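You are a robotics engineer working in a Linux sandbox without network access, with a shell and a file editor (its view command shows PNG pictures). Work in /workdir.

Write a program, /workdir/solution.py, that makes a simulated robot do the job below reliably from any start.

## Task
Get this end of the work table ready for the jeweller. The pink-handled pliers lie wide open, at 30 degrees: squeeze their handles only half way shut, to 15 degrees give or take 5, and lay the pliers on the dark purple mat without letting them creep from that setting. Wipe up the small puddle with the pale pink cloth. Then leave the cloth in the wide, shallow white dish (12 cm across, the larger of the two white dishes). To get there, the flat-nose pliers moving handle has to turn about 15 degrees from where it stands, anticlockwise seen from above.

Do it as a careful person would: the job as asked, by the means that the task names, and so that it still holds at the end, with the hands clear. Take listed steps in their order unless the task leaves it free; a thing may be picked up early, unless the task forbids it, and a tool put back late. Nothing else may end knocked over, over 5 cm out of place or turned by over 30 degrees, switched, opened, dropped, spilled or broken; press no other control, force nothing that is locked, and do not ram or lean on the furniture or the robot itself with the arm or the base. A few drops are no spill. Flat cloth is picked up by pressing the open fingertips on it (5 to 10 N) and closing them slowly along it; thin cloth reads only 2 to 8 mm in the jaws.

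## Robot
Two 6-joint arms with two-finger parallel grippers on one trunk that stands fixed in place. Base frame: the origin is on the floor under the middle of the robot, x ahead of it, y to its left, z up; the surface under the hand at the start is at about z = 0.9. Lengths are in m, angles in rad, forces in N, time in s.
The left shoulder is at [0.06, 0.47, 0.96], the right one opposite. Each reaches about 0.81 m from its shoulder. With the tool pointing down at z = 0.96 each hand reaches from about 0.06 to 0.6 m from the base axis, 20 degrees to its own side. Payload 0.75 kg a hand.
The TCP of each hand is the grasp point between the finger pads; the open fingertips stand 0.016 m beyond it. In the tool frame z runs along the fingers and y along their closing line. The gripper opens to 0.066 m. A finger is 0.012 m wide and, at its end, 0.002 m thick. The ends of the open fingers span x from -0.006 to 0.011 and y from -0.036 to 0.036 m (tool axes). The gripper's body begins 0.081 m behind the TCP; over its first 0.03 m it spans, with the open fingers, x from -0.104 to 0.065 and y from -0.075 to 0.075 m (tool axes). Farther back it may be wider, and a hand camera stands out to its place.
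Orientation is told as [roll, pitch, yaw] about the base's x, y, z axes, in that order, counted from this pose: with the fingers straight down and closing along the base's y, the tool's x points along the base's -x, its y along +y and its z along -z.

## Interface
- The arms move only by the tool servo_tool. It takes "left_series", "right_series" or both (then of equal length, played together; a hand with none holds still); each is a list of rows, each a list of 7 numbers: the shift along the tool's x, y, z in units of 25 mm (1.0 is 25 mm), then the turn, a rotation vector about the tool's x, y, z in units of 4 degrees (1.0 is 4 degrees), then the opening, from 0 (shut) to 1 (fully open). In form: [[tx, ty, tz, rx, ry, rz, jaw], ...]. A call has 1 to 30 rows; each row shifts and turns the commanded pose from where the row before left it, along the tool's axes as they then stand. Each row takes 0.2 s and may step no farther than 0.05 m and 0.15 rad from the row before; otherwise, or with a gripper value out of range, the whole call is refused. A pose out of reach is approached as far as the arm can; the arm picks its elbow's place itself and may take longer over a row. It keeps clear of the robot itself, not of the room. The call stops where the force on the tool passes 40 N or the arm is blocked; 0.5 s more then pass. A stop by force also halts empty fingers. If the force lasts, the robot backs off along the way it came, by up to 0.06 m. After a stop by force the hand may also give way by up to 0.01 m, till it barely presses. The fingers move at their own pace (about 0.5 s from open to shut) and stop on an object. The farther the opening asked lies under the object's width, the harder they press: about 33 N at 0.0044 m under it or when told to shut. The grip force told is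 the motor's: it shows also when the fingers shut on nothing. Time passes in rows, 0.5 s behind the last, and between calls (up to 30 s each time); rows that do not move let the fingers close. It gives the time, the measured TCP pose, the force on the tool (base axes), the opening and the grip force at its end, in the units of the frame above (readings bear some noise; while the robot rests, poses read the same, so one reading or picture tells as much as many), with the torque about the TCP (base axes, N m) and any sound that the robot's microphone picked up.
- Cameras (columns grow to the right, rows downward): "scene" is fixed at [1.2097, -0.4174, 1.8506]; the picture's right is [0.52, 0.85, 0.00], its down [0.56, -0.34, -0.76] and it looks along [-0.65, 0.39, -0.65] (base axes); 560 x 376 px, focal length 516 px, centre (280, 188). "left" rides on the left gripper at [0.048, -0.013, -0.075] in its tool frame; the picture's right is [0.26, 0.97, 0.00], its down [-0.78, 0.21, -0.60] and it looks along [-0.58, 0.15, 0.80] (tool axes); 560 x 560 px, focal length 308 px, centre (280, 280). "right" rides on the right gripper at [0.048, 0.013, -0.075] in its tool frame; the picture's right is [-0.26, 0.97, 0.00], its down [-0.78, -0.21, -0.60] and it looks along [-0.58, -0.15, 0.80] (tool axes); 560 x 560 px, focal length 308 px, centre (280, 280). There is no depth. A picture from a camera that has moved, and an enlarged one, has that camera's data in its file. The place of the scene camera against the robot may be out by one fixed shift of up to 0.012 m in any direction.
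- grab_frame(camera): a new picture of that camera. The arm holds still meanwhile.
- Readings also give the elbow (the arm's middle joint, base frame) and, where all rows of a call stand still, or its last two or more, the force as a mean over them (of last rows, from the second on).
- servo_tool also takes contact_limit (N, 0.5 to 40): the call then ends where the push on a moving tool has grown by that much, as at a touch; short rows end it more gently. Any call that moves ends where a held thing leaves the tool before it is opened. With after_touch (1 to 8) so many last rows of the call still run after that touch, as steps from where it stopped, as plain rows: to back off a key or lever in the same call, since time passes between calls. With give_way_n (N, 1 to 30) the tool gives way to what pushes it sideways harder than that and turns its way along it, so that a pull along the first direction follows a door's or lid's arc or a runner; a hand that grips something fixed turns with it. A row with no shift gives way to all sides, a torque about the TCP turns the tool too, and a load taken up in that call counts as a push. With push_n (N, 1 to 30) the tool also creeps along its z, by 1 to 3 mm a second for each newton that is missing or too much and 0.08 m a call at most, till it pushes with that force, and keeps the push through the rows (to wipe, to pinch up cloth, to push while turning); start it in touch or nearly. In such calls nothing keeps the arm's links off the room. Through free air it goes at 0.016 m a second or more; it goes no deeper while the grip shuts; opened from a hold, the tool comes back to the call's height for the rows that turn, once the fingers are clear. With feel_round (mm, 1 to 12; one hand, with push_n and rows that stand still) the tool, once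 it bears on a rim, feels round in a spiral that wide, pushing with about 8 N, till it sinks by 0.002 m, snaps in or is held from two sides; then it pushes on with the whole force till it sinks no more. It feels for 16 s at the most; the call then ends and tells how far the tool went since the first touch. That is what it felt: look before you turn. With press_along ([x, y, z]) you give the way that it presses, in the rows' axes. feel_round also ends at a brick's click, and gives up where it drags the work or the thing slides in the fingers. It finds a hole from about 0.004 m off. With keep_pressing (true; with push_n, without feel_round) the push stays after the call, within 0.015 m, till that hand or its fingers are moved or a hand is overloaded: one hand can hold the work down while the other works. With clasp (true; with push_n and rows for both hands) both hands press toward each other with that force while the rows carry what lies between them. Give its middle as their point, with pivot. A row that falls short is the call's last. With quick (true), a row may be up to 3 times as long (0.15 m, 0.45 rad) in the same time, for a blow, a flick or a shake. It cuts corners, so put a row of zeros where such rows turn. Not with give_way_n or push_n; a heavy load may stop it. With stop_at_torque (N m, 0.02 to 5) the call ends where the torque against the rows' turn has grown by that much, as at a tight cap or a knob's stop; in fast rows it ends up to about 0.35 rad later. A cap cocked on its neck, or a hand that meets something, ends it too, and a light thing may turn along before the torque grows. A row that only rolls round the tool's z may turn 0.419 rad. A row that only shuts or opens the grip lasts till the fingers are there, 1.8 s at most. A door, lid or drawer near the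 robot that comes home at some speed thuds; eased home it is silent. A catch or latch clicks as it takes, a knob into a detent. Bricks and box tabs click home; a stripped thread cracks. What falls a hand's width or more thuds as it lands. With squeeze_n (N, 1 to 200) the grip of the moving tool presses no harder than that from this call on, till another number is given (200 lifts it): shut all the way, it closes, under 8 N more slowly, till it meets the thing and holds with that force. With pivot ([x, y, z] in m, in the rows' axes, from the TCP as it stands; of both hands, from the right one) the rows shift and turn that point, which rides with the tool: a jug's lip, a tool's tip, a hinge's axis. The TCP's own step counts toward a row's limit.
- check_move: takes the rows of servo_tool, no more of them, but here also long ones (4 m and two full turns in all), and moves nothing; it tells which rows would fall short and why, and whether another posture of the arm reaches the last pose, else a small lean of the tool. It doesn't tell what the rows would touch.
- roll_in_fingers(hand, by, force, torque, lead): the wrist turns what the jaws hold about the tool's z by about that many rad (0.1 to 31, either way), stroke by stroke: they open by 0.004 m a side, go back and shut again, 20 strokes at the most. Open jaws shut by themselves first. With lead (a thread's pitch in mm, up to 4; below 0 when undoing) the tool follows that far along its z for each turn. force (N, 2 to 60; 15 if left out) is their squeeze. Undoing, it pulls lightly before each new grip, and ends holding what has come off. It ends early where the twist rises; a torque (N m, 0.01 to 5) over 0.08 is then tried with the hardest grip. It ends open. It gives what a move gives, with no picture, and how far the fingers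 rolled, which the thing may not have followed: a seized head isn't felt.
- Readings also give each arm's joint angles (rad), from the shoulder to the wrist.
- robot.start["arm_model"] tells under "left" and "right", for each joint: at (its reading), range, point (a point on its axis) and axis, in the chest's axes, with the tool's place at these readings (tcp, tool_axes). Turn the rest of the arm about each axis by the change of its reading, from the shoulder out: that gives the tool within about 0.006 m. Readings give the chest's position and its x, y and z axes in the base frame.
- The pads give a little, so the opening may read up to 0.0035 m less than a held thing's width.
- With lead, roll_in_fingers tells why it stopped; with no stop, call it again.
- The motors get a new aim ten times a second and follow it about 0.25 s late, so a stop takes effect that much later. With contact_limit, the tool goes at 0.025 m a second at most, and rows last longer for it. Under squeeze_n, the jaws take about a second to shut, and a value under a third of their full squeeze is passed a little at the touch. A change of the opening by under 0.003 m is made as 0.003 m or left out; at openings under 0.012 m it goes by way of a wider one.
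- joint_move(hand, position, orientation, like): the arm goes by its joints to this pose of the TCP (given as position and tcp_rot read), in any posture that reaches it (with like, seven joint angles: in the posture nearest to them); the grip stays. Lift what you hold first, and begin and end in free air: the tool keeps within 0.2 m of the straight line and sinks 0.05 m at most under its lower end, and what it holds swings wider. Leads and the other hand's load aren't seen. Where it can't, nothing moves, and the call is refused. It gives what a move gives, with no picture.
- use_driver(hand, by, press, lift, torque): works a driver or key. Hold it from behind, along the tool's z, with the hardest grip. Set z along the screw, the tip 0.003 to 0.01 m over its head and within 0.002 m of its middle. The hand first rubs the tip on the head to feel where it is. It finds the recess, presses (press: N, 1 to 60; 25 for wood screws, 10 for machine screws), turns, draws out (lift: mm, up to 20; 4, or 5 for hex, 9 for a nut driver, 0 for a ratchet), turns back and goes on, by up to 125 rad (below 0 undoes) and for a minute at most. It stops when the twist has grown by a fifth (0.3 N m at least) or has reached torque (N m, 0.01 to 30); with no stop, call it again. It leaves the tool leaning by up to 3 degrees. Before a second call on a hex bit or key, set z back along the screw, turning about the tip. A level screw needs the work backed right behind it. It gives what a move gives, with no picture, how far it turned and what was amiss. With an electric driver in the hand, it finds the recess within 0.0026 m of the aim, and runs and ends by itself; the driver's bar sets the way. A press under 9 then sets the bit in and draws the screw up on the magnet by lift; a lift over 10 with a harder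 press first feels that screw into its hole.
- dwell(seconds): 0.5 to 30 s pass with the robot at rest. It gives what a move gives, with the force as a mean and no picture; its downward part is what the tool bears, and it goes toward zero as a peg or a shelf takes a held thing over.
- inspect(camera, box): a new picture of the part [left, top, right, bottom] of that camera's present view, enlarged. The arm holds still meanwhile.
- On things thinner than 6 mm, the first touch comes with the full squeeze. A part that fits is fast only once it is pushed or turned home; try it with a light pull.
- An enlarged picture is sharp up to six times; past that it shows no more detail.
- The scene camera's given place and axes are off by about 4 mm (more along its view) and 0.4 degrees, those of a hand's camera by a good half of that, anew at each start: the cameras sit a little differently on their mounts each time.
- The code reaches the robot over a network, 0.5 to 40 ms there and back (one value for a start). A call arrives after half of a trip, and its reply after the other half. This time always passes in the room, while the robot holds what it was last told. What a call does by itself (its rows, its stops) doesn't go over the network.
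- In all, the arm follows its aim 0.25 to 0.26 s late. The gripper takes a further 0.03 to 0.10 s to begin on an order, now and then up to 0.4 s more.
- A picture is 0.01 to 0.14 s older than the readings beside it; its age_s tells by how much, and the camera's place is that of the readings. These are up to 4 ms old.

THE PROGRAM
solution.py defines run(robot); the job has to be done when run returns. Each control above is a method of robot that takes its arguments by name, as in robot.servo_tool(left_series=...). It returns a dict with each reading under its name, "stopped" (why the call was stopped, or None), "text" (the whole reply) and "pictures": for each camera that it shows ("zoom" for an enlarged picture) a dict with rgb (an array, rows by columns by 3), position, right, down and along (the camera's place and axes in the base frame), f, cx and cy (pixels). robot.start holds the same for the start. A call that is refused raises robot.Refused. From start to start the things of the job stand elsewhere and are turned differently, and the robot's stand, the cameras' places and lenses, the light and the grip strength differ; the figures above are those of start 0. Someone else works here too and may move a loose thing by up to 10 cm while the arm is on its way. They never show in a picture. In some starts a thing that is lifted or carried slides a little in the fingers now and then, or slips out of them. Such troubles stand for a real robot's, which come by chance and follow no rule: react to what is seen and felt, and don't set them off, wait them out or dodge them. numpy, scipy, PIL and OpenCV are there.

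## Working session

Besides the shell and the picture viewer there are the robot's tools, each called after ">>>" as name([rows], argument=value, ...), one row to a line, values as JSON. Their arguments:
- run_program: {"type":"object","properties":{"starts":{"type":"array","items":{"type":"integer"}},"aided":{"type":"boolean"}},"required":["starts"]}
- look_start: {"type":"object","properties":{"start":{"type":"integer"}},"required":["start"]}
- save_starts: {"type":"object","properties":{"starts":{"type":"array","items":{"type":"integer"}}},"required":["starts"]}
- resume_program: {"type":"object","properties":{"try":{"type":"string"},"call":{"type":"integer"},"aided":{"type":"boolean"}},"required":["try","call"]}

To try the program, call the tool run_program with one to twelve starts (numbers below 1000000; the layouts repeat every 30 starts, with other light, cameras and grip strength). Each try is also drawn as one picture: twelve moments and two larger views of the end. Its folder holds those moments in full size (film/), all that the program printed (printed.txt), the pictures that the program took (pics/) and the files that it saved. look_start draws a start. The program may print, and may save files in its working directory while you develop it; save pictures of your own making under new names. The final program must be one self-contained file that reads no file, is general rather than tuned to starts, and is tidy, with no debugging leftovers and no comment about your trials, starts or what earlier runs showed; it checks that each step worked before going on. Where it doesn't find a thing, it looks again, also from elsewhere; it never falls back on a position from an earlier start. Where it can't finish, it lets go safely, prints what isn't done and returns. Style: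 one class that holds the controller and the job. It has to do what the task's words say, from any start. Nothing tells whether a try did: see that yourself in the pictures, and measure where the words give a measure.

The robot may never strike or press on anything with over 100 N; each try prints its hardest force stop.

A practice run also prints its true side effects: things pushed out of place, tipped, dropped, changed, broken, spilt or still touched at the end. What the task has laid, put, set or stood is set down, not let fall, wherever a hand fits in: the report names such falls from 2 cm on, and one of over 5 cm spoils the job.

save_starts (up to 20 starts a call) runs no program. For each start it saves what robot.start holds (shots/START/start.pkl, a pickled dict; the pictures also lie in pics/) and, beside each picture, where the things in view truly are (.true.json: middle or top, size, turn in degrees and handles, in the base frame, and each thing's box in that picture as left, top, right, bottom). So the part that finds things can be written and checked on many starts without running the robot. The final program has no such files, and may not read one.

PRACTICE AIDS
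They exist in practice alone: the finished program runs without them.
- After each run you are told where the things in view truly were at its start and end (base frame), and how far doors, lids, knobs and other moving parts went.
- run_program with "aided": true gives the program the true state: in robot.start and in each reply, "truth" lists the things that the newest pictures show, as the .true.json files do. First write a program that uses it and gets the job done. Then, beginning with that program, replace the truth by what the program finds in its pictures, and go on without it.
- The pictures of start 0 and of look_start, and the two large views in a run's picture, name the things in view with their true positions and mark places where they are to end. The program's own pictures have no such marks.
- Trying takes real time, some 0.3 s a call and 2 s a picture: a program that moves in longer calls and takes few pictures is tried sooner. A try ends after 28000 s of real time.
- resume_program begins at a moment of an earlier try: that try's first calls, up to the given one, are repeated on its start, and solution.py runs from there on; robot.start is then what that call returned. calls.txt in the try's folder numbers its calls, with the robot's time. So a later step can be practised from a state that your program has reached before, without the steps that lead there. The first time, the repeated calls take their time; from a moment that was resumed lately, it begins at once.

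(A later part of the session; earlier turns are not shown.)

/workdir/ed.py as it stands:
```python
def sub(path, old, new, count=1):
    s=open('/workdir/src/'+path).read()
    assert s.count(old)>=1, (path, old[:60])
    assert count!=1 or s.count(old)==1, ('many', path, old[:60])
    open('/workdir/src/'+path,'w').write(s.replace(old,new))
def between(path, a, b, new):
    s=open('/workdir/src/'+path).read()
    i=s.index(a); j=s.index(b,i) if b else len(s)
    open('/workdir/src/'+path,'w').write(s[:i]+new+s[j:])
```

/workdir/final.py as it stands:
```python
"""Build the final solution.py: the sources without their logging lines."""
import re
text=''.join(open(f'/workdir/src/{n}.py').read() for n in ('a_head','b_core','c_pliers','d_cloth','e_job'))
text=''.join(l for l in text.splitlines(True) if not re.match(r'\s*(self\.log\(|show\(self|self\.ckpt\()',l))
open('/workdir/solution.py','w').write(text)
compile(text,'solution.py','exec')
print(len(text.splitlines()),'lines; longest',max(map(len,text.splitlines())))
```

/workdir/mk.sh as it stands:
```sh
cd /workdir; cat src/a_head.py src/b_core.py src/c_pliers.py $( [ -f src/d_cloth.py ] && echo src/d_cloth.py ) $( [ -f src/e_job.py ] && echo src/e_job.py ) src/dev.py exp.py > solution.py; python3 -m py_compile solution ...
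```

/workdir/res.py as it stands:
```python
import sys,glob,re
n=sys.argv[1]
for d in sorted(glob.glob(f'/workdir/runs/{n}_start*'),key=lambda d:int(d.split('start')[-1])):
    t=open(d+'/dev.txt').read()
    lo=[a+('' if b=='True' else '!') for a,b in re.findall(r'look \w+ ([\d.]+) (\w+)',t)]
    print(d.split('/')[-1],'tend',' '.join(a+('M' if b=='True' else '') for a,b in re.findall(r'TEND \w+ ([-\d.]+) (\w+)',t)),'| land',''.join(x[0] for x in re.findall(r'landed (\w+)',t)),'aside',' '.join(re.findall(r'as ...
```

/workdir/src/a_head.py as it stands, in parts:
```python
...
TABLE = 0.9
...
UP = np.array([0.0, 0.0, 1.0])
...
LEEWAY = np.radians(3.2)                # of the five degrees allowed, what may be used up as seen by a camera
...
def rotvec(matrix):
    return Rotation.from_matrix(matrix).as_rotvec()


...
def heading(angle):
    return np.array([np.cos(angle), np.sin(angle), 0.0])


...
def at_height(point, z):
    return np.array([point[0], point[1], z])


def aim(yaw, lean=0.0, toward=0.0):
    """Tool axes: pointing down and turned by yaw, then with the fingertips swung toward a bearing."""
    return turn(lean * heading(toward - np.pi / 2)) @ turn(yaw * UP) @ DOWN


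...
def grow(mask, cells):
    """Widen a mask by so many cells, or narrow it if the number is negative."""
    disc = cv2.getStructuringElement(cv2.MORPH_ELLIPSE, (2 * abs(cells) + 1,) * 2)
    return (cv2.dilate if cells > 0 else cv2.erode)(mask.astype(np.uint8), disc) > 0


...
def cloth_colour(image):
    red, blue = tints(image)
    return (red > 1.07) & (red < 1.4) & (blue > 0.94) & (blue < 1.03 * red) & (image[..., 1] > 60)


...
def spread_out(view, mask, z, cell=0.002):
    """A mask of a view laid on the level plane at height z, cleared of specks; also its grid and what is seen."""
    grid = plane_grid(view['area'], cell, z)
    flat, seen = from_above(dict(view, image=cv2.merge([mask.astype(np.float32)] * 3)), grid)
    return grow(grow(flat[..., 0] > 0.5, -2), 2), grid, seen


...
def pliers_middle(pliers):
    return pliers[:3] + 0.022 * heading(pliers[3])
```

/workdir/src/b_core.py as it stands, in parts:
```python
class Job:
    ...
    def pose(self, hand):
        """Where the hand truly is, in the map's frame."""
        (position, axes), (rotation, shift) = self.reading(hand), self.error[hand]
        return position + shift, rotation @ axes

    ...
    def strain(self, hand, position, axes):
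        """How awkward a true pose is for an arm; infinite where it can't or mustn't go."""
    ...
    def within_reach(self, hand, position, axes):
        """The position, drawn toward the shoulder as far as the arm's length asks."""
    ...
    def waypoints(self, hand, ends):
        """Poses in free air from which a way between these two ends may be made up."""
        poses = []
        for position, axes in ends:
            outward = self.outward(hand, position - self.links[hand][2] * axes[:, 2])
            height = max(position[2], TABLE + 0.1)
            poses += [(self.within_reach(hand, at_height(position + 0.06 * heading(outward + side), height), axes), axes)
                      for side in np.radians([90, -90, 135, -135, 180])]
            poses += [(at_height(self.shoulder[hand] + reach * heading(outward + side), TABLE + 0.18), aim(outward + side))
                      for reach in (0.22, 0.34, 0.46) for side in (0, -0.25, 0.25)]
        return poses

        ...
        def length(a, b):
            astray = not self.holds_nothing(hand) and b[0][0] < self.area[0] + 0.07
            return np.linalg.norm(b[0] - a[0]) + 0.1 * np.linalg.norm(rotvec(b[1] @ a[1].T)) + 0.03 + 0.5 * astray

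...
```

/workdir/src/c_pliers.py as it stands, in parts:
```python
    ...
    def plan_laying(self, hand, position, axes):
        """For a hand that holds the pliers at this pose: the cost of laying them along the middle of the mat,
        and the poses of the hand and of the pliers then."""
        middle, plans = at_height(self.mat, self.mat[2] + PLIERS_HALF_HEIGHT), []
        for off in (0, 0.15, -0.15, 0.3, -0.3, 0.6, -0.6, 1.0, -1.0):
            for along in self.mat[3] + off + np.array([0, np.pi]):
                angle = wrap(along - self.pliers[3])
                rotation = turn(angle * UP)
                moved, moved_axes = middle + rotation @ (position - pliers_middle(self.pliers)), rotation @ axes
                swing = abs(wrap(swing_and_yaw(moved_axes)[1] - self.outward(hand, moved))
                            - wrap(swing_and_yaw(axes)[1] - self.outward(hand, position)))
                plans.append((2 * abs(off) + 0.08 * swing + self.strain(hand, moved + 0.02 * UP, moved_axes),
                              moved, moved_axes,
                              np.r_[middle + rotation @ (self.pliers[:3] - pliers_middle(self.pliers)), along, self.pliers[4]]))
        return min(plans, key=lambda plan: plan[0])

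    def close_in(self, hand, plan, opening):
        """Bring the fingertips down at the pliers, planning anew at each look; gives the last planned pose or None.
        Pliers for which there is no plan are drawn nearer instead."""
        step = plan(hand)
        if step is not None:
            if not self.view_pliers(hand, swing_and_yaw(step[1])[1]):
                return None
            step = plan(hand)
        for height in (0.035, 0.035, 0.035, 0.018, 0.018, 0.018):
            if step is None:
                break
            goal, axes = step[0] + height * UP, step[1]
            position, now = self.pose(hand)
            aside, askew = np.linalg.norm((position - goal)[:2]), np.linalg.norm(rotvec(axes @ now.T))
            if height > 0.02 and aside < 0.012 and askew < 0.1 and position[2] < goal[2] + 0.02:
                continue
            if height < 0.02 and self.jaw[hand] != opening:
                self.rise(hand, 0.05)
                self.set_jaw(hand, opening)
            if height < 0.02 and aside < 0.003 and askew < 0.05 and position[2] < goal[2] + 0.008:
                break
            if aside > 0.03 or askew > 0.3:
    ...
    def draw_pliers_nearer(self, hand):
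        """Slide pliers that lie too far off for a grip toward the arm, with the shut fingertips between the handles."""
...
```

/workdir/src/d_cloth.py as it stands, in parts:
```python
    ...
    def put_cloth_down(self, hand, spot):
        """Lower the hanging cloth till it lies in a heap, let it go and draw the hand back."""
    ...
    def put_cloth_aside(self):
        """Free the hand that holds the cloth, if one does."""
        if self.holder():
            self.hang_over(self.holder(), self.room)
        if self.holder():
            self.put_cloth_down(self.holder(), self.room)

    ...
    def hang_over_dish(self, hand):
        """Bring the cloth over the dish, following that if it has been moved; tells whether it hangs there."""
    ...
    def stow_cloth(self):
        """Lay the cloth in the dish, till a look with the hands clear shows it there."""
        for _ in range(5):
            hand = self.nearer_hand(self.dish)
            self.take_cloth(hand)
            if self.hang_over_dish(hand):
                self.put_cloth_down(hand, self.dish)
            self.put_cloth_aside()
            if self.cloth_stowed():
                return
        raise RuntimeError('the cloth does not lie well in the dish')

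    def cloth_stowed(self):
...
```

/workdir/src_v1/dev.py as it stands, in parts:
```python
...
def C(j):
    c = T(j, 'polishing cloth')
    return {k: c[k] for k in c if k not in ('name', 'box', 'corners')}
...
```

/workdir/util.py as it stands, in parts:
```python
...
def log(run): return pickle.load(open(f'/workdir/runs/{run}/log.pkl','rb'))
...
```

>>> run_program(starts=[72,55,102,12,62,85], aided=true)

```text
start 72: the program ran to its end; ended at 308 s after 192 calls; force stops 0; side effects: none; picture: runs/036_start72/film.png
truly, at the start (base frame, m): flat-nose pliers moving handle middle [0.513, -0.186, 0.905], turned to 30.0 degrees (shut 0.0, open 30.0); flat-nose pliers middle [0.484, -0.156, 0.905], turned -143.0 degrees; bead mat top [0.311, -0.238, 0.904], turned 164.0 degrees; polishing cloth middle [0.388, 0.006, 0.901], its own corners [[0.461, 0.085, 0.902], [0.314, 0.079, 0.902], [0.316, -0.068, 0.901], [0.463, -0.061, 0.901]], 100% lying open; drip dish top [0.592, 0.173, 0.904], turned -165.0 degrees; plain ring middle [0.42, 0.13, 0.903], turned 180.0 degrees; plain ring middle [0.47, 0.13, 0.903], turned 180.0 degrees; bead mat middle [0.311, -0.238, 0.902], turned 164.0 degrees; ring reducing press ram middle [0.47, 0.31, 1.037], slid to -0.0 (shut 0.0, open 0.046); ring reducing press lever middle [0.5, 0.284, 1.203], turned to -0.0 degrees (shut 0.0, open 65.0); drip dish middle [0.592, 0.173, 0.911], turned -165.0 degrees; glass bead middle [0.589, 0.321, 0.909], turned 176.0 degrees
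truly, at the end (base frame, m): flat-nose pliers moving handle middle [0.301, -0.216, 0.909], turned to 16.9 degrees (shut 0.0, open 30.0); flat-nose pliers middle [0.308, -0.251, 0.909], turned -6.0 degrees; bead mat top [0.311, -0.238, 0.904], turned 164.0 degrees; polishing cloth middle [0.584, 0.174, 0.919], its own corners [[0.598, 0.189, 0.905], [0.568, 0.131, 0.913], [0.636, 0.156, 0.907], [0.584, 0.177, 0.915]], 24% lying open; drip dish top [0.592, 0.173, 0.904], turned -165.0 degrees; ring reducing press ram middle [0.47, 0.31, 1.037], slid to -0.0 (shut 0.0, open 0.046); ring reducing press lever middle [0.5, 0.284, 1.203], turned to -0.0 degrees (shut 0.0, open 65.0); bead mat middle [0.311, -0.238, 0.902], turned 164.0 degrees; glass bead middle [0.57, 0.455, 0.909], turned -175.0 degrees; glass bead middle [0.571, 0.438, 0.909], turned 175.0 degrees; glass bead middle [0.57, 0.421, 0.909], turned -161.0 degrees; glass bead middle [0.57, 0.396, 0.909], turned -177.0 degrees; glass bead middle [0.589, 0.454, 0.909], turned 163.0 degrees; glass bead middle [0.571, 0.38, 0.909], turned -161.0 degrees; glass bead middle [0.59, 0.437, 0.909], turned 166.0 degrees; glass bead middle [0.589, 0.421, 0.909], turned -163.0 degrees
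truly, parts that move: flat-nose pliers moving handle turns from 0 (shut) to 30 (open) degrees: 30 at the start, 15.2 to 30 on the way, 16.9 at the end; ring reducing press ram slides from 0 (shut) to 46 (open) mm: -0 at the start, -0 to -0 on the way, -0 at the end; ring reducing press lever turns from 0 (shut) to 65 (open) degrees: -0 at the start, -0 to -0 on the way, -0 at the end; composing table clasps drawer slides from 0 (shut) to 668 (open) mm: 0 at the start, 0 to 0 on the way, 0 at the end; composing table chains drawer slides from 0 (shut) to 668 (open) mm: 0 at the start, 0 to 0 on the way, 0 at the end
Done: the pliers lie half shut on the mat, the table is dry and the cloth is in the dish.

start 55: the program ran to its end; ended at 260 s after 169 calls; force stops 0; side effects: none; picture: runs/036_start55/film.png
truly, at the start (base frame, m): flat-nose pliers moving handle middle [0.518, -0.155, 0.905], turned to 30.0 degrees (shut 0.0, open 30.0); flat-nose pliers middle [0.489, -0.126, 0.905], turned -141.0 degrees; bead mat top [0.327, -0.201, 0.904], turned -88.0 degrees; polishing cloth middle [0.388, 0.057, 0.901], its own corners [[0.461, 0.135, 0.902], [0.314, 0.129, 0.902], [0.316, -0.018, 0.901], [0.463, -0.011, 0.901]], 100% lying open; drip dish top [0.609, 0.213, 0.904], turned 134.0 degrees; plain ring middle [0.42, 0.18, 0.903], turned -180.0 degrees; bead mat middle [0.327, -0.201, 0.902], turned -88.0 degrees; plain ring middle [0.47, 0.18, 0.903], turned -180.0 degrees; ring reducing press ram middle [0.47, 0.36, 1.037], slid to -0.0 (shut 0.0, open 0.046); ring reducing press lever middle [0.5, 0.334, 1.203], turned to -0.0 degrees (shut 0.0, open 65.0); drip dish middle [0.609, 0.213, 0.911], turned 134.0 degrees
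truly, at the end (base frame, m): flat-nose pliers moving handle middle [0.305, -0.215, 0.909], turned to 15.8 degrees (shut 0.0, open 30.0); flat-nose pliers middle [0.336, -0.199, 0.909], turned 98.0 degrees; bead mat top [0.323, -0.2, 0.904], turned -88.0 degrees; polishing cloth middle [0.604, 0.22, 0.925], its own corners [[0.596, 0.207, 0.905], [0.539, 0.213, 0.901], [0.636, 0.204, 0.905], [0.63, 0.233, 0.905]], 28% lying open; drip dish top [0.609, 0.213, 0.904], turned 134.0 degrees; ring reducing press ram middle [0.47, 0.36, 1.037], slid to -0.0 (shut 0.0, open 0.046); ring reducing press lever middle [0.5, 0.334, 1.203], turned to -0.0 degrees (shut 0.0, open 65.0); bead mat middle [0.323, -0.2, 0.902], turned -88.0 degrees; plain ring middle [0.42, 0.18, 0.903], turned -180.0 degrees; plain ring middle [0.47, 0.18, 0.903], turned -180.0 degrees
truly, parts that move: flat-nose pliers moving handle turns from 0 (shut) to 30 (open) degrees: 30 at the start, -0 to 30 on the way, 15.8 at the end; ring reducing press ram slides from 0 (shut) to 46 (open) mm: -0 at the start, -0 to -0 on the way, -0 at the end; ring reducing press lever turns from 0 (shut) to 65 (open) degrees: -0 at the start, -0 to -0 on the way, -0 at the end
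Done: the pliers lie half shut on the mat, the table is dry and the cloth is in the dish.

start 102: the program ran to its end; ended at 268 s after 175 calls; force stops 0; side effects: none; picture: runs/036_start102/film.png
truly, at the start (base frame, m): flat-nose pliers moving handle middle [0.513, -0.186, 0.905], turned to 30.0 degrees (shut 0.0, open 30.0); flat-nose pliers middle [0.484, -0.156, 0.905], turned -143.0 degrees; bead mat top [0.311, -0.238, 0.904], turned 164.0 degrees; polishing cloth middle [0.388, 0.006, 0.901], its own corners [[0.461, 0.085, 0.902], [0.314, 0.079, 0.902], [0.316, -0.068, 0.901], [0.463, -0.061, 0.901]], 100% lying open; drip dish top [0.592, 0.173, 0.904], turned -165.0 degrees; bead mat middle [0.311, -0.238, 0.902], turned 164.0 degrees; plain ring middle [0.42, 0.13, 0.903], turned 180.0 degrees; plain ring middle [0.47, 0.13, 0.903], turned 180.0 degrees; ring reducing press ram middle [0.47, 0.31, 1.037], slid to -0.0 (shut 0.0, open 0.046); ring reducing press lever middle [0.5, 0.284, 1.203], turned to -0.0 degrees (shut 0.0, open 65.0); drip dish middle [0.592, 0.173, 0.911], turned -165.0 degrees; glass bead middle [0.571, 0.323, 0.909], turned 161.0 degrees; glass bead middle [0.57, 0.339, 0.909], turned -178.0 degrees; glass bead middle [0.589, 0.321, 0.909], turned 176.0 degrees; glass bead middle [0.59, 0.338, 0.909], turned 156.0 degrees
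truly, at the end (base frame, m): flat-nose pliers moving handle middle [0.317, -0.263, 0.909], turned to 14.0 degrees (shut 0.0, open 30.0); flat-nose pliers middle [0.309, -0.23, 0.909], turned 172.0 degrees; bead mat top [0.306, -0.244, 0.904], turned 163.0 degrees; polishing cloth middle [0.599, 0.172, 0.92], its own corners [[0.569, 0.185, 0.905], [0.581, 0.137, 0.918], [0.59, 0.132, 0.905], [0.612, 0.18, 0.908]], 27% lying open; drip dish top [0.592, 0.173, 0.904], turned -165.0 degrees; ring reducing press ram middle [0.47, 0.31, 1.037], slid to -0.0 (shut 0.0, open 0.046); ring reducing press lever middle [0.5, 0.284, 1.203], turned to -0.0 degrees (shut 0.0, open 65.0); bead mat middle [0.306, -0.244, 0.902], turned 163.0 degrees; glass bead middle [0.57, 0.455, 0.909], turned -175.0 degrees; glass bead middle [0.571, 0.438, 0.909], turned 175.0 degrees; glass bead middle [0.57, 0.396, 0.909], turned -177.0 degrees; glass bead middle [0.589, 0.454, 0.909], turned 163.0 degrees; glass bead middle [0.571, 0.38, 0.909], turned -161.0 degrees; glass bead middle [0.59, 0.437, 0.909], turned 166.0 degrees; glass bead middle [0.59, 0.397, 0.909], turned -159.0 degrees; glass bead middle [0.589, 0.38, 0.909], turned 174.0 degrees
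truly, parts that move: flat-nose pliers moving handle turns from 0 (shut) to 30 (open) degrees: 30 at the start, 14 to 30 on the way, 14 at the end; ring reducing press ram slides from 0 (shut) to 46 (open) mm: -0 at the start, -0 to -0 on the way, -0 at the end; ring reducing press lever turns from 0 (shut) to 65 (open) degrees: -0 at the start, -0 to -0 on the way, -0 at the end
Done: the pliers lie half shut on the mat, the table is dry and the cloth is in the dish.

start 12: the program ran to its end; ended at 311 s after 193 calls; force stops 0; side effects: none; picture: runs/036_start12/film.png
truly, at the start (base frame, m): flat-nose pliers moving handle middle [0.513, -0.186, 0.905], turned to 30.0 degrees (shut 0.0, open 30.0); flat-nose pliers middle [0.484, -0.156, 0.905], turned -143.0 degrees; bead mat top [0.311, -0.238, 0.904], turned 164.0 degrees; polishing cloth middle [0.388, 0.006, 0.901], its own corners [[0.461, 0.085, 0.902], [0.314, 0.079, 0.902], [0.316, -0.068, 0.901], [0.463, -0.061, 0.901]], 100% lying open; drip dish top [0.592, 0.173, 0.904], turned -165.0 degrees; bead mat middle [0.311, -0.238, 0.902], turned 164.0 degrees; plain ring middle [0.42, 0.13, 0.903], turned 180.0 degrees; plain ring middle [0.47, 0.13, 0.903], turned 180.0 degrees; ring reducing press lever middle [0.5, 0.284, 1.203], turned to -0.0 degrees (shut 0.0, open 65.0); drip dish middle [0.592, 0.173, 0.911], turned -165.0 degrees; glass bead middle [0.571, 0.323, 0.909], turned 161.0 degrees; glass bead middle [0.589, 0.321, 0.909], turned 176.0 degrees
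truly, at the end (base frame, m): flat-nose pliers moving handle middle [0.32, -0.262, 0.909], turned to 15.8 degrees (shut 0.0, open 30.0); flat-nose pliers middle [0.313, -0.228, 0.909], turned 172.0 degrees; bead mat top [0.31, -0.239, 0.904], turned 164.0 degrees; polishing cloth middle [0.598, 0.169, 0.921], its own corners [[0.558, 0.204, 0.905], [0.582, 0.157, 0.915], [0.58, 0.135, 0.905], [0.612, 0.171, 0.907]], 21% lying open; drip dish top [0.592, 0.173, 0.904], turned -165.0 degrees; ring reducing press ram middle [0.47, 0.31, 1.037], slid to -0.0 (shut 0.0, open 0.046); ring reducing press lever middle [0.5, 0.284, 1.203], turned to -0.0 degrees (shut 0.0, open 65.0); bead mat middle [0.31, -0.239, 0.902], turned 164.0 degrees; glass bead middle [0.57, 0.455, 0.909], turned -175.0 degrees; glass bead middle [0.571, 0.438, 0.909], turned 175.0 degrees; glass bead middle [0.57, 0.421, 0.909], turned -161.0 degrees; glass bead middle [0.57, 0.396, 0.909], turned -177.0 degrees; glass bead middle [0.589, 0.454, 0.909], turned 163.0 degrees; glass bead middle [0.571, 0.38, 0.909], turned -161.0 degrees; glass bead middle [0.59, 0.437, 0.909], turned 166.0 degrees; glass bead middle [0.571, 0.363, 0.909], turned 157.0 degrees
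truly, parts that move: flat-nose pliers moving handle turns from 0 (shut) to 30 (open) degrees: 30 at the start, 14.3 to 30 on the way, 15.8 at the end; ring reducing press lever turns from 0 (shut) to 65 (open) degrees: -0 at the start, -0 to -0 on the way, -0 at the end; ring reducing press ram slides from 0 (shut) to 46 (open) mm: -0 at the start, -0 to -0 on the way, -0 at the end; composing table clasps drawer slides from 0 (shut) to 668 (open) mm: 0 at the start, 0 to 0 on the way, 0 at the end; composing table chains drawer slides from 0 (shut) to 668 (open) mm: 0 at the start, 0 to 0 on the way, 0 at the end
Done: the pliers lie half shut on the mat, the table is dry and the cloth is in the dish.

start 62: the program ran to its end; ended at 231 s after 157 calls; force stops 0; side effects: none; picture: runs/036_start62/film.png
truly, at the start (base frame, m): flat-nose pliers moving handle middle [0.537, -0.062, 0.905], turned to 30.0 degrees (shut 0.0, open 30.0); flat-nose pliers middle [0.497, -0.075, 0.905], turned -78.0 degrees; bead mat top [0.307, -0.158, 0.904], turned 128.0 degrees; polishing cloth middle [0.388, 0.107, 0.901], its own corners [[0.461, 0.185, 0.902], [0.314, 0.179, 0.902], [0.316, 0.032, 0.901], [0.463, 0.039, 0.901]], 100% lying open; drip dish top [0.593, 0.232, 0.904], turned -1.0 degrees; plain ring middle [0.42, 0.23, 0.903], turned -180.0 degrees; plain ring middle [0.47, 0.23, 0.903], turned -180.0 degrees; bead mat middle [0.307, -0.158, 0.902], turned 128.0 degrees; ring reducing press ram middle [0.47, 0.41, 1.037], slid to -0.0 (shut 0.0, open 0.046); drip dish middle [0.593, 0.232, 0.911], turned -1.0 degrees; ring reducing press lever middle [0.5, 0.384, 1.203], turned to -0.0 degrees (shut 0.0, open 65.0)
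truly, at the end (base frame, m): flat-nose pliers moving handle middle [0.313, -0.133, 0.909], turned to 15.5 degrees (shut 0.0, open 30.0); flat-nose pliers middle [0.298, -0.165, 0.909], turned -45.0 degrees; bead mat top [0.306, -0.158, 0.904], turned 128.0 degrees; polishing cloth middle [0.593, 0.232, 0.923], its own corners [[0.608, 0.232, 0.905], [0.554, 0.256, 0.906], [0.587, 0.208, 0.908], [0.619, 0.242, 0.908]], 27% lying open; drip dish top [0.593, 0.232, 0.904], turned -1.0 degrees; ring reducing press ram middle [0.47, 0.41, 1.037], slid to -0.0 (shut 0.0, open 0.046); ring reducing press lever middle [0.5, 0.384, 1.203], turned to -0.0 degrees (shut 0.0, open 65.0); glass bead middle [0.57, 0.496, 0.909], turned -177.0 degrees; glass bead middle [0.57, 0.521, 0.909], turned -161.0 degrees; glass bead middle [0.57, 0.481, 0.909], turned -161.0 degrees; glass bead middle [0.571, 0.539, 0.909], turned 175.0 degrees; glass bead middle [0.571, 0.464, 0.909], turned 157.0 degrees; glass bead middle [0.57, 0.555, 0.909], turned -175.0 degrees; glass bead middle [0.57, 0.439, 0.909], turned -178.0 degrees; glass bead middle [0.571, 0.423, 0.909], turned 161.0 degrees; plain ring middle [0.42, 0.23, 0.903], turned -180.0 degrees
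truly, parts that move: flat-nose pliers moving handle turns from 0 (shut) to 30 (open) degrees: 30 at the start, 14.4 to 30 on the way, 15.5 at the end; ring reducing press ram slides from 0 (shut) to 46 (open) mm: -0 at the start, -0 to -0 on the way, -0 at the end; ring reducing press lever turns from 0 (shut) to 65 (open) degrees: -0 at the start, -0 to -0 on the way, -0 at the end
Done: the pliers lie half shut on the mat, the table is dry and the cloth is in the dish.

start 85: the program ran to its end; ended at 292 s after 182 calls; force stops 0; side effects: none; picture: runs/036_start85/film.png
truly, at the start (base frame, m): flat-nose pliers moving handle middle [0.518, -0.155, 0.905], turned to 30.0 degrees (shut 0.0, open 30.0); flat-nose pliers middle [0.489, -0.126, 0.905], turned -141.0 degrees; bead mat top [0.327, -0.201, 0.904], turned -88.0 degrees; polishing cloth middle [0.388, 0.056, 0.901], its own corners [[0.461, 0.135, 0.902], [0.314, 0.129, 0.902], [0.316, -0.018, 0.901], [0.463, -0.011, 0.901]], 100% lying open; drip dish top [0.609, 0.213, 0.904], turned 134.0 degrees; plain ring middle [0.42, 0.18, 0.903], turned 180.0 degrees; plain ring middle [0.47, 0.18, 0.903], turned 180.0 degrees; bead mat middle [0.327, -0.201, 0.902], turned -88.0 degrees; ring reducing press ram middle [0.47, 0.36, 1.037], slid to -0.0 (shut 0.0, open 0.046); ring reducing press lever middle [0.5, 0.334, 1.203], turned to -0.0 degrees (shut 0.0, open 65.0); drip dish middle [0.609, 0.213, 0.911], turned 134.0 degrees
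truly, at the end (base frame, m): flat-nose pliers moving handle middle [0.306, -0.216, 0.909], turned to 14.8 degrees (shut 0.0, open 30.0); flat-nose pliers middle [0.336, -0.198, 0.909], turned 101.0 degrees; bead mat top [0.324, -0.201, 0.904], turned -88.0 degrees; polishing cloth middle [0.611, 0.208, 0.923], its own corners [[0.592, 0.188, 0.905], [0.547, 0.179, 0.906], [0.622, 0.196, 0.905], [0.652, 0.21, 0.906]], 27% lying open; drip dish top [0.609, 0.213, 0.904], turned 134.0 degrees; ring reducing press ram middle [0.47, 0.36, 1.037], slid to -0.0 (shut 0.0, open 0.046); ring reducing press lever middle [0.5, 0.334, 1.203], turned to -0.0 degrees (shut 0.0, open 65.0); bead sorting tray middle [0.605, 0.43, 0.91], turned 180.0 degrees; plain ring middle [0.42, 0.18, 0.903], turned 180.0 degrees; glass bead middle [0.639, 0.389, 0.909], turned -175.0 degrees; glass bead middle [0.64, 0.371, 0.909], turned 174.0 degrees
truly, parts that move: flat-nose pliers moving handle turns from 0 (shut) to 30 (open) degrees: 30 at the start, 14.6 to 30 on the way, 14.8 at the end; ring reducing press ram slides from 0 (shut) to 46 (open) mm: -0 at the start, -0 to -0 on the way, -0 at the end; ring reducing press lever turns from 0 (shut) to 65 (open) degrees: -0 at the start, -0 to -0 on the way, -0 at the end; composing table clasps drawer slides from 0 (shut) to 668 (open) mm: 0 at the start, 0 to 0 on the way, 0 at the end; composing table chains drawer slides from 0 (shut) to 668 (open) mm: 0 at the start, 0 to 0 on the way, 0 at the end
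Done: the pliers lie half shut on the mat, the table is dry and the cloth is in the dish.
```

```bash
cd /workdir && python3 res.py 036; sed -E -e 's/np.float64\(([-0-9.e]*)\)/\1/g' -e 's/array\((\[[^]]*\])\)/\1/g' -e 's/  */ /g' runs/036_start55/dev.txt | grep -v "travel\|sink" | head -40 | cut -c1-190
```

```text
036_start12 tend 16.8 -1.0 -0.2M | land TT aside 0.1 drawn 0 pinch 2 drops ['0.0'] stow T lost 1 otherstops 0 looks 10 [] 
036_start55 tend 16.7 -15.5 -0.7 0.2M | land TTT aside 0.2 drawn 0 pinch 1 drops ['0.0'] stow T lost 1 otherstops 0 looks 9 [] 
036_start62 tend 16.2 -1.1 -0.0M | land TT aside 0.6 drawn 0 pinch 1 drops ['0.0'] stow T lost 1 otherstops 0 looks 5 [] 
036_start72 tend 17.9 -0.3 1.6M | land TT aside 2.3 drawn 0 pinch 2 drops ['0.0'] stow T lost 0 otherstops 0 looks 10 ['0.59!', '0.55!'] 
036_start85 tend 15.9 0.2 -0.7M | land TT aside 1.0 drawn 0 pinch 2 drops ['0.0'] stow FT lost 1 otherstops 0 looks 6 [] 
036_start102 tend 15.9 -0.4 -1.6M | land TT aside 0.6 drawn 0 pinch 2 drops ['0.0'] stow T lost 1 otherstops 0 looks 6 [] 
[13s #12] look left 0.82 True error [ 1.3 1.1 -0.2] [13.7 -2.2 -4.9]
[18s #15] look left 0.68 True error [-0.2 2.2 -1.5] [ 20.9 -8.2 -19.4]
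[18s #15] press [473. 356.3 900. ]
[24s #16] CKPT tend_pliers call 15
[24s #18] TEND False 16.7 False
[35s #22] look right 0.69 True error [ 0.6 2.6 -2.4] [ 9.6 -13.2 0.4]
[35s #22] pliers ([ 485.7, -157.4, 905. , 23.9, 29.5], 0.998, 0.94, 1.0) TRUE [0.476, -0.148, 0.905] open 30.0 yaw -141.0 tilt 0
[40s #23] close_in p [ 501.6 -148.8 954.1] swing [ 0.2 -0. ] yaw -156.0 F [-21.4, -16.7, -5.8] w 66.1 g 0.0 TRUE piv [0.508, -0.171, 0.905] open -0.0 yaw 164.0 tilt 0
[40s #24] pliers ([ 516.7, -181.7, 905. , 343.6, 1.2], 1.04, 0.96, 0.75) TRUE [0.508, -0.171, 0.905] open -0.0 yaw 164.0 tilt 0
[47s #26] close_in p [ 572. -195.8 952.4] swing [ -3. -11.3] yaw 163.8 F [7.1, 5.1, 5.6] w 66.1 g 0.2 TRUE piv [0.508, -0.171, 0.905] open -0.0 yaw 164.0 tilt 0
[47s #27] pliers ([ 514.2, -177.2, 905. , 343. , -0.6], 0.952, 0.94, 1.0) TRUE [0.508, -0.171, 0.905] open -0.0 yaw 164.0 tilt 0
[50s #29] close_in p [ 570.1 -193.8 935.5] swing [ -3.2 -11.5] yaw 162.9 F [3.7, 1.7, 5.8] w 66.1 g 0.1 TRUE piv [0.508, -0.171, 0.905] open -0.0 yaw 164.0 tilt 0
[50s #30] pliers ([ 514.1, -177. , 905. , 343. , -0.6], 0.998, 0.94, 1.0) TRUE [0.508, -0.171, 0.905] open -0.0 yaw 164.0 tilt 0
[55s #35] touch: gap 1.7 sunk 1.4 [6.1, 3.9, 12.6]
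[56s #36] touch: gap 0.3 sunk 0.0 [-1.3, 0.3, 7.5]
[57s #37] landed True p [ 568.5 -193.4 915.9] swing [ -3.6 -11.5] yaw 163.2 F [-18.6, -11.8, -1.4] w 66.1 g 0.1 TRUE piv [0.508, -0.171, 0.905] open -0.0 yaw 164.0 tilt 0
[57s #38] pliers ([ 513.9, -176.5, 905. , 343.1, -0.9], 0.994, 0.95, 1.0) TRUE [0.508, -0.171, 0.905] open -0.0 yaw 164.0 tilt 0
[62s #44] look right 0.63 True error [ 0.8 2.1 -1.4] [ 12.5 -13.2 -0.4]
[62s #44] pliers ([ 517.7, -180.7, 905. , 343.9, -0.5], 0.989, 0.93, 1.0) TRUE [0.508, -0.171, 0.905] open -0.0 yaw 164.0 tilt 0
[62s #44] TEND True -15.5 False
[67s #48] look right 0.63 True error [ 1.3 2.3 -1.3] [ 11.1 -12.8 0.7]
[67s #48] pliers ([ 517.6, -180.7, 905. , 343.9, -0.5], 0.989, 0.93, 1.0) TRUE [0.508, -0.171, 0.905] open -0.0 yaw 164.0 tilt 0
[72s #49] close_in p [ 571.8 -198.8 945.2] swing [ -3.3 -10.9] yaw 164.1 F [-3.2, -3.2, 1.5] w 66.1 g 0.0 TRUE piv [0.508, -0.171, 0.905] open -0.0 yaw 164.0 tilt 0
[72s #50] pliers ([ 518.5, -179.3, 905. , 344. , -0.5], 0.992, 0.94, 1.0) TRUE [0.508, -0.171, 0.905] open -0.0 yaw 164.0 tilt 0
[78s #56] close_in p [ 573.4 -194. 934.6] swing [ -3.9 -14.7] yaw 164.1 F [24.1, 17.0, 1.9] w 0.0 g 23.0 TRUE piv [0.508, -0.171, 0.905] open -0.0 yaw 164.0 tilt 0
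[78s #57] pliers ([ 515.8, -179.4, 905. , 344.4, -0.8], 0.983, 0.94, 0.3) TRUE [0.508, -0.171, 0.905] open -0.0 yaw 164.0 tilt 0
[82s #61] close_in p [ 571.9 -194.3 935.6] swing [ -3. -11.7] yaw 164.3 F [5.9, 4.5, 5.1] w 0.0 g 22.8 TRUE piv [0.508, -0.171, 0.905] open -0.0 yaw 164.0 tilt 0
[82s #62] pliers ([ 516.7, -179.8, 905. , 344.2, -0.8], 0.992, 0.94, 0.35) TRUE [0.508, -0.171, 0.905] open -0.0 yaw 164.0 tilt 0
[88s #63] touch: gap 20.0 sunk 20.7 [3.1, 1.7, 11.9]
[89s #64] touch: gap -0.7 sunk 0.0 [-7.3, -3.8, 7.5]
[90s #65] landed True p [ 572.7 -194.3 915. ] swing [ -3.1 -11.7] yaw 164.1 F [-20.6, -13.5, -3.3] w 0.0 g 23.4 TRUE piv [0.508, -0.171, 0.905] open -0.0 yaw 164.0 tilt 0
[91s #67] pliers ([ 518. , -178.8, 905. , 344.5, 4.4], 0.999, 0.9, 0.32) TRUE [0.508, -0.17, 0.905] open 5.0 yaw 166.0 tilt 0
[93s #68] spread p [ 572.7 -194.3 915.1] swing [ -3. -11.6] yaw 164.3 F [-13.9, -8.8, -0.4] w 14.9 g 0.2 TRUE piv [0.509, -0.17, 0.905] open 7.7 yaw 168.0 tilt 0
[93s #69] pliers ([ 518.6, -178.7, 905. , 344.3, 7.2], 1.002, 0.86, 0.42) TRUE [0.509, -0.17, 0.905] open 7.7 yaw 168.0 tilt 0
[95s #70] spread p [ 572.7 -194.5 914.9] swing [ -3.2 -11.5] yaw 164.2 F [10.5, 7.8, 9.9] w 18.4 g 0.4 TRUE piv [0.509, -0.17, 0.905] open 11.3 yaw 169.0 tilt 0
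[95s #71] pliers ([ 519.2, -178.9, 905. , 344. , 10.9], 1.002, 0.87, 0.42) TRUE [0.509, -0.17, 0.905] open 11.3 yaw 169.0 tilt 0
[96s #72] spread p [ 572.9 -193.5 915.1] swing [ -3. -11.7] yaw 164.3 F [14.2, 10.3, 11.7] w 21.2 g 0.2 TRUE piv [0.51, -0.169, 0.905] open 14.7 yaw 171.0 tilt 0
[96s #73] pliers ([ 519.2, -178.7, 905. , 344.6, 14. ], 1.0, 0.9, 0.42) TRUE [0.51, -0.169, 0.905] open 14.7 yaw 171.0 tilt 0
[102s #79] look right 0.56 True error [ 0.5 2.3 -1.4] [ 12. -12.2 0.3]
[102s #79] pliers ([ 519.4, -178.9, 905. , 344.2, 14.3], 0.989, 0.92, 1.0) TRUE [0.51, -0.169, 0.905] open 14.7 yaw 171.0 tilt 0
```

```bash
cd /workdir && python3 - <<'E'
from ed import *
sub('c_pliers.py','''        step = plan(hand)
        if step is not None:
            if not''','''        step, setting = plan(hand), self.pliers[4]
        if step is not None:
            if not''')
sub('c_pliers.py','''        if step is None:
            self.draw_pliers_nearer(hand)
        if step is None or np.linalg.norm((self.pose(hand)[0] - step[0])[:2]) > 0.012:
''','''        if step is None:
            self.draw_pliers_nearer(hand)
            return None
        if np.linalg.norm((self.pose(hand)[0] - step[0])[:2]) > 0.012 or abs(self.pliers[4] - setting) > 2.5 * LEEWAY:
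''')
E
sh mk.sh; cat > t49.py <<'E'
import util,glob,numpy as np,sys
for d in sorted(sum([glob.glob(f'runs/{n}_start*') for n in sys.argv[1:]],[])):
    L=util.log(d[5:])
    def T(n,key):
        for m,k,r in L[::-1]:
            for o in r.get('truth',[]):
                if o['name']==n and key in o: return o
    c=T('polishing cloth','corners'); D=np.array(T('drip dish','top')['top']); C=np.array(c['corners'])-D
    r=np.linalg.norm(C[:,:2],axis=1); k=r.argmax()
    print(d[5:].ljust(13),'mid',((np.array(c['centre'])-D)[:2]*1000).round(),'worst r %.0f z %.0f bearing %.0f'%(r[k]*1000,(C[k,2]+.004)*1000,np.degrees(np.arctan2(C[k,1],C[k,0]))),'size',(np.array(c['size'])*1000).round())
E
python3 t49.py 032 033 036
```

```text
Traceback (most recent call last):
  File "/workdir/t49.py", line 10, in <module>
    print(d[5:].ljust(13),'mid',((np.array(c['centre'])-D)[:2]*1000).round(),'worst r %.0f z %.0f bearing %.0f'%(r[k]*1000,(C[k,2]+.004)*1000,np.degrees(np.arctan2(C[k,1],C[k,0]))),'size',(np.array(c['size'])*1000).round())
                                                                                                                                                                                                      ~^^^^^^^^
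KeyError: 'size'
```

```bash
cd /workdir && sed -i "s/,'size',(np.array(c\['size'\])\*1000).round())/)/" t49.py && python3 t49.py 032 033 036; python3 - <<'E'
import util
L=util.log('036_start55')
for o in L[-1][2].get('truth',[]):
    if 'cloth' in o['name'] or 'dish' in o['name']: print(str(o)[:500])
E
```

```text
032_start21   mid [-3. -7.] worst r 75 z 15 bearing -161
032_start23   mid [ 5. -2.] worst r 57 z 20 bearing -45
032_start32   mid [-7. -8.] worst r 78 z 3 bearing -174
032_start33   mid [10. -3.] worst r 48 z 15 bearing 40
032_start35   mid [-3. -7.] worst r 61 z 27 bearing -50
032_start36   mid [-8.  3.] worst r 65 z 26 bearing -21
032_start37   mid [9. 3.] worst r 52 z 11 bearing 98
032_start38   mid [ 7. -4.] worst r 75 z 25 bearing -19
032_start41   mid [ 2. -3.] worst r 69 z 24 bearing -79
032_start42   mid [ 1. -4.] worst r 64 z 25 bearing -176
033_start101  mid [-3.  5.] worst r 57 z 21 bearing -108
033_start43   mid [4. 3.] worst r 53 z 12 bearing 10
033_start44   mid [1. 0.] worst r 45 z 8 bearing -123
033_start46   mid [8. 1.] worst r 78 z 21 bearing -62
033_start48   mid [-3.  8.] worst r 56 z 19 bearing 39
033_start51   mid [-6. -2.] worst r 76 z 18 bearing -170
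033_start55   mid [ -5. -10.] worst r 67 z 20 bearing -150
033_start67   mid [14. -6.] worst r 57 z 22 bearing -36
033_start72   mid [-204. -167.] worst r 366 z 1 bearing -139
033_start74   mid [-3. -1.] worst r 53 z 12 bearing 175
033_start79   mid [-1.  3.] worst r 57 z 20 bearing 172
033_start80   mid [ 5. -3.] worst r 59 z 29 bearing 76
036_start102  mid [ 7. -1.] worst r 51 z 11 bearing -37
036_start12   mid [ 6. -4.] worst r 49 z 10 bearing 1
036_start55   mid [-5.  7.] worst r 65 z 23 bearing 157
036_start62   mid [0. 0.] worst r 63 z 23 bearing 158
036_start72   mid [-8.  1.] worst r 52 z 15 bearing -22
036_start85   mid [ 2. -5.] worst r 71 z 6 bearing -151
{'name': 'polishing cloth', 'centre': [0.604, 0.22, 0.925], 'corners': [[0.548, 0.194, 0.919], [0.656, 0.212, 0.913], [0.64, 0.241, 0.909], [0.549, 0.239, 0.923]], 'top_z': 0.964, 'own_corners': [[0.596, 0.207, 0.905], [0.539, 0.213, 0.901], [0.636, 0.204, 0.905], [0.63, 0.233, 0.905]], 'lies_open': 0.28}
{'name': 'drip dish', 'top': [0.609, 0.213, 0.904], 'size': [0.075, 0.075], 'yaw': 134.0}
```

```bash
cd /workdir && python3 - <<'E'
import glob,re,collections
c=collections.Counter()
for d in sorted(glob.glob('runs/02[6-9]_start*')+glob.glob('runs/03[0-6]_start*')):
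    ls=open(d+'/dev.txt').read().splitlines()
    for i,l in enumerate(ls):
        if 'STOP' in l:
            nxt=next((x for x in ls[i+1:] if ' p [' in x),'] ? p [')
            tag=re.search(r'\] (.*?) p \[',nxt).group(1)
            m=re.search(r'row (\d+)',l)
            c[(tag,m and m.group(1),re.sub(r'.*hand\): ','',l)[:22])]+=1
for k,v in sorted(c.items()): print(k,v)
E
```

```text
('SHUT', '1', 'the held thing left th') 1
('SHUT', '2', 'the held thing left th') 1
('SHUT', '4', 'the held thing left th') 1
('SHUT', '9', 'the held thing left th') 1
('eased', '15', 'the held thing left th') 35
('glide', '4', 'the held thing left th') 2
('lifted', '5', 'the held thing left th') 1
('lowered', '10', 'the force on the tool ') 1
('lowered', '13', 'the force on the tool ') 1
('lowered', '6', 'the force on the tool ') 2
('lowered', '7', 'the force on the tool ') 2
('lowered', '8', 'the force on the tool ') 1
('pinched', '10', 'the held thing left th') 4
('pinched', '7', 'the held thing left th') 3
('pinched', '9', 'the held thing left th') 4
```

```bash
cd /workdir && grep -l "STOP.*force on the tool" runs/0[23]*_start*/dev.txt | tr '\n' ' '; python3 - <<'E'
from ed import *
sub('d_cloth.py','''            if self.hang_over_dish(hand):
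                self.put_cloth_down(hand, self.dish)
            self.put_cloth_aside()
            if self.cloth_stowed():
                return
''','''            laid = self.hang_over_dish(hand)
            if laid:
                self.put_cloth_down(hand, self.dish)
            self.put_cloth_aside()
            if self.cloth_stowed() and laid:
                return
''')
E
sh mk.sh; python3 final.py; python3 - <<'E'
import ast,re
s=open('/workdir/solution.py').read(); t=ast.parse(s)
names=[n.name for n in ast.walk(t) if isinstance(n,ast.FunctionDef)]+[x.id for n in t.body if isinstance(n,ast.Assign) for tt in n.targets for x in ast.walk(tt) if isinstance(x,ast.Name)]
print('unused',[n for n in names if len(re.findall(r'\b'+n+r'\b',s))<2])
for f in ast.walk(t):
    if isinstance(f,ast.FunctionDef):
        st={x.id for x in ast.walk(f) if isinstance(x,ast.Name) and isinstance(x.ctx,ast.Store)}|{a.arg for a in f.args.args}
        ld={x.id for x in ast.walk(f) if isinstance(x,ast.Name) and isinstance(x.ctx,ast.Load)}
        u=st-ld-{'_'}
        if u: print(f.name,u)
print([ (i+1,len(l)) for i,l in enumerate(s.splitlines()) if len(l)>120])
E
```

```text
runs/029_start21/dev.txt 1521 lines; longest 130
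unused ['__init__']
[(38, 122), (356, 121), (545, 121), (603, 121), (606, 123), (729, 122), (793, 130), (847, 121), (849, 123), (887, 122), (981, 127), (1060, 122), (1106, 128)]
```

```bash
cd /workdir && for f in a_head b_core c_pliers d_cloth e_job; do awk -v f=$f 'length>120 && $0!~/^ *(self\.log\(|show\(self)/ {print f":"NR": "$0}' src/$f.py; done
```

```text
a_head:38: HOLD = np.array([0.0447, 0.016, 0.232])   # the middle of a grip's bend, and the bearing at which it lies between the pads
a_head:356:             slopes = np.stack([(a + b)[both] / 2 for a, b in zip(np.gradient(own, cell, axis=(0, 1)), known_slopes)], -1)
a_head:545:     rim, outside = (cv2.filter2D(np.where(flat, 1.0, -1.0) * seen, -1, ring / ring.sum(), borderType=cv2.BORDER_CONSTANT)
a_head:603:     bare, grid, _ = spread_out(view, (red > 1.03) & (blue > 0.66) & (blue < 0.88) | grow(cloth_colour(view['image']), 3),
a_head:606:     cost = np.max([np.linalg.norm(grid - shoulder, axis=-1) for shoulder in shoulders], 0) + 4 * np.maximum(0.08 - room, 0)
b_core:112:         """Come down to a pose in short steps, each of which also works off the drift that the joints' friction brings."""
b_core:178:         return balls, stretch, np.arccos(np.clip(forearm @ axes[:, 2], -1, 1)), np.arctan2(hinge @ axes[:, 0], hinge @ axes[:, 1])
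b_core:232:             poses += [(self.within_reach(hand, at_height(position + 0.06 * heading(outward + side), height), axes), axes)
b_core:234:             poses += [(at_height(self.shoulder[hand] + reach * heading(outward + side), TABLE + 0.18), aim(outward + side))
b_core:273:                     heapq.heappush(queue, (farther + length(stops[index], ends[1]) * (index > 1), farther, way + [index]))
b_core:368:             sure = sure and np.linalg.norm(rotvec(rotation @ before[0].T)) < 0.08 and np.linalg.norm(shift - before[1]) < 0.018
c_pliers:38:         """The pose that has the fingertips outside the two grips or, if these are shut too far, between them; or None."""
c_pliers:84:                               np.r_[middle + rotation @ (self.pliers[:3] - pliers_middle(self.pliers)), along, self.pliers[4]]))
```

```bash
cd /workdir && python3 - <<'E'
from ed import *
sub('a_head.py',"HOLD = np.array([0.0447, 0.016, 0.232])   # the middle of a grip's bend, and the bearing at which it lies between the pads","# The middle of a grip's bend (x, y), and the bearing at which it lies between the pads.\nHOLD = np.array([0.0447, 0.016, 0.232])")
sub('a_head.py',"            slopes = np.stack([(a + b)[both] / 2 for a, b in zip(np.gradient(own, cell, axis=(0, 1)), known_slopes)], -1)\n","            own_slopes = np.gradient(own, cell, axis=(0, 1))\n            slopes = np.stack([(a + b)[both] / 2 for a, b in zip(own_slopes, known_slopes)], -1)\n")
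sub('a_head.py',"    rim, outside = (cv2.filter2D(np.where(flat, 1.0, -1.0) * seen, -1, ring / ring.sum(), borderType=cv2.BORDER_CONSTANT)\n","    evidence = np.where(flat, 1.0, -1.0) * seen\n    rim, outside = (cv2.filter2D(evidence, -1, ring / ring.sum(), borderType=cv2.BORDER_CONSTANT)\n")
sub('a_head.py',"""    bare, grid, _ = spread_out(view, (red > 1.03) & (blue > 0.66) & (blue < 0.88) | grow(cloth_colour(view['image']), 3),
                               TABLE)
""","""    woody = (red > 1.03) & (blue > 0.66) & (blue < 0.88)
    bare, grid, _ = spread_out(view, woody | grow(cloth_colour(view['image']), 3), TABLE)
""")
sub('a_head.py',"    cost = np.max([np.linalg.norm(grid - shoulder, axis=-1) for shoulder in shoulders], 0) + 4 * np.maximum(0.08 - room, 0)\n","    reach = np.max([np.linalg.norm(grid - shoulder, axis=-1) for shoulder in shoulders], 0)\n    cost = reach + 4 * np.maximum(0.08 - room, 0)\n")
sub('b_core.py',"each of which also works off the drift that the joints' friction brings.","each of which also works off the drift from the joints' friction.")
sub('b_core.py',"        return balls, stretch, np.arccos(np.clip(forearm @ axes[:, 2], -1, 1)), np.arctan2(hinge @ axes[:, 0], hinge @ axes[:, 1])\n","        bend = np.arccos(np.clip(forearm @ axes[:, 2], -1, 1))\n        return balls, stretch, bend, np.arctan2(hinge @ axes[:, 0], hinge @ axes[:, 1])\n")
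sub('b_core.py',"""            height = max(position[2], TABLE + 0.1)
            poses += [(self.within_reach(hand, at_height(position + 0.06 * heading(outward + side), height), axes), axes)
""","""            raised = at_height(position, max(position[2], TABLE + 0.1))
            poses += [(self.within_reach(hand, raised + 0.06 * heading(outward + side), axes), axes)
""")
sub('b_core.py',"""            poses += [(at_height(self.shoulder[hand] + reach * heading(outward + side), TABLE + 0.18), aim(outward + side))
                      for reach in (0.22, 0.34, 0.46) for side in (0, -0.25, 0.25)]
""","""            poses += [(at_height(self.shoulder[hand] + reach * heading(angle), TABLE + 0.18), aim(angle))
                      for reach in (0.22, 0.34, 0.46) for angle in (outward, outward - 0.25, outward + 0.25)]
""")
sub('b_core.py',"                    heapq.heappush(queue, (farther + length(stops[index], ends[1]) * (index > 1), farther, way + [index]))\n","                    remaining = length(stops[index], ends[1]) * (index > 1)\n                    heapq.heappush(queue, (farther + remaining, farther, way + [index]))\n")
sub('b_core.py',"            sure = sure and np.linalg.norm(rotvec(rotation @ before[0].T)) < 0.08 and np.linalg.norm(shift - before[1]) < 0.018\n","            sure &= np.linalg.norm(rotvec(rotation @ before[0].T)) < 0.08 and np.linalg.norm(shift - before[1]) < 0.018\n")
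sub('c_pliers.py',"The pose that has the fingertips outside the two grips or, if these are shut too far, between them; or None.","The pose with the fingertips outside the two grips or, if these are shut too far, between them; or None.")
sub('c_pliers.py',"""                plans.append((2 * abs(off) + 0.08 * swing + self.strain(hand, moved + 0.02 * UP, moved_axes),
                              moved, moved_axes,
                              np.r_[middle + rotation @ (self.pliers[:3] - pliers_middle(self.pliers)), along, self.pliers[4]]))
""","""                pivot = middle + rotation @ (self.pliers[:3] - pliers_middle(self.pliers))
                plans.append((2 * abs(off) + 0.08 * swing + self.strain(hand, moved + 0.02 * UP, moved_axes),
                              moved, moved_axes, np.r_[pivot, along, self.pliers[4]]))
""")
E
sh mk.sh; python3 final.py; grep -n "log(\|show(\|ckpt\|truth\|open(" solution.py
```

```text
1527 lines; longest 120
158:    r, g, b = cv2.split(np.log(image + 8))
503:    level = np.log(blue) - 0.4 * np.log(image[..., 1] + 4)
```

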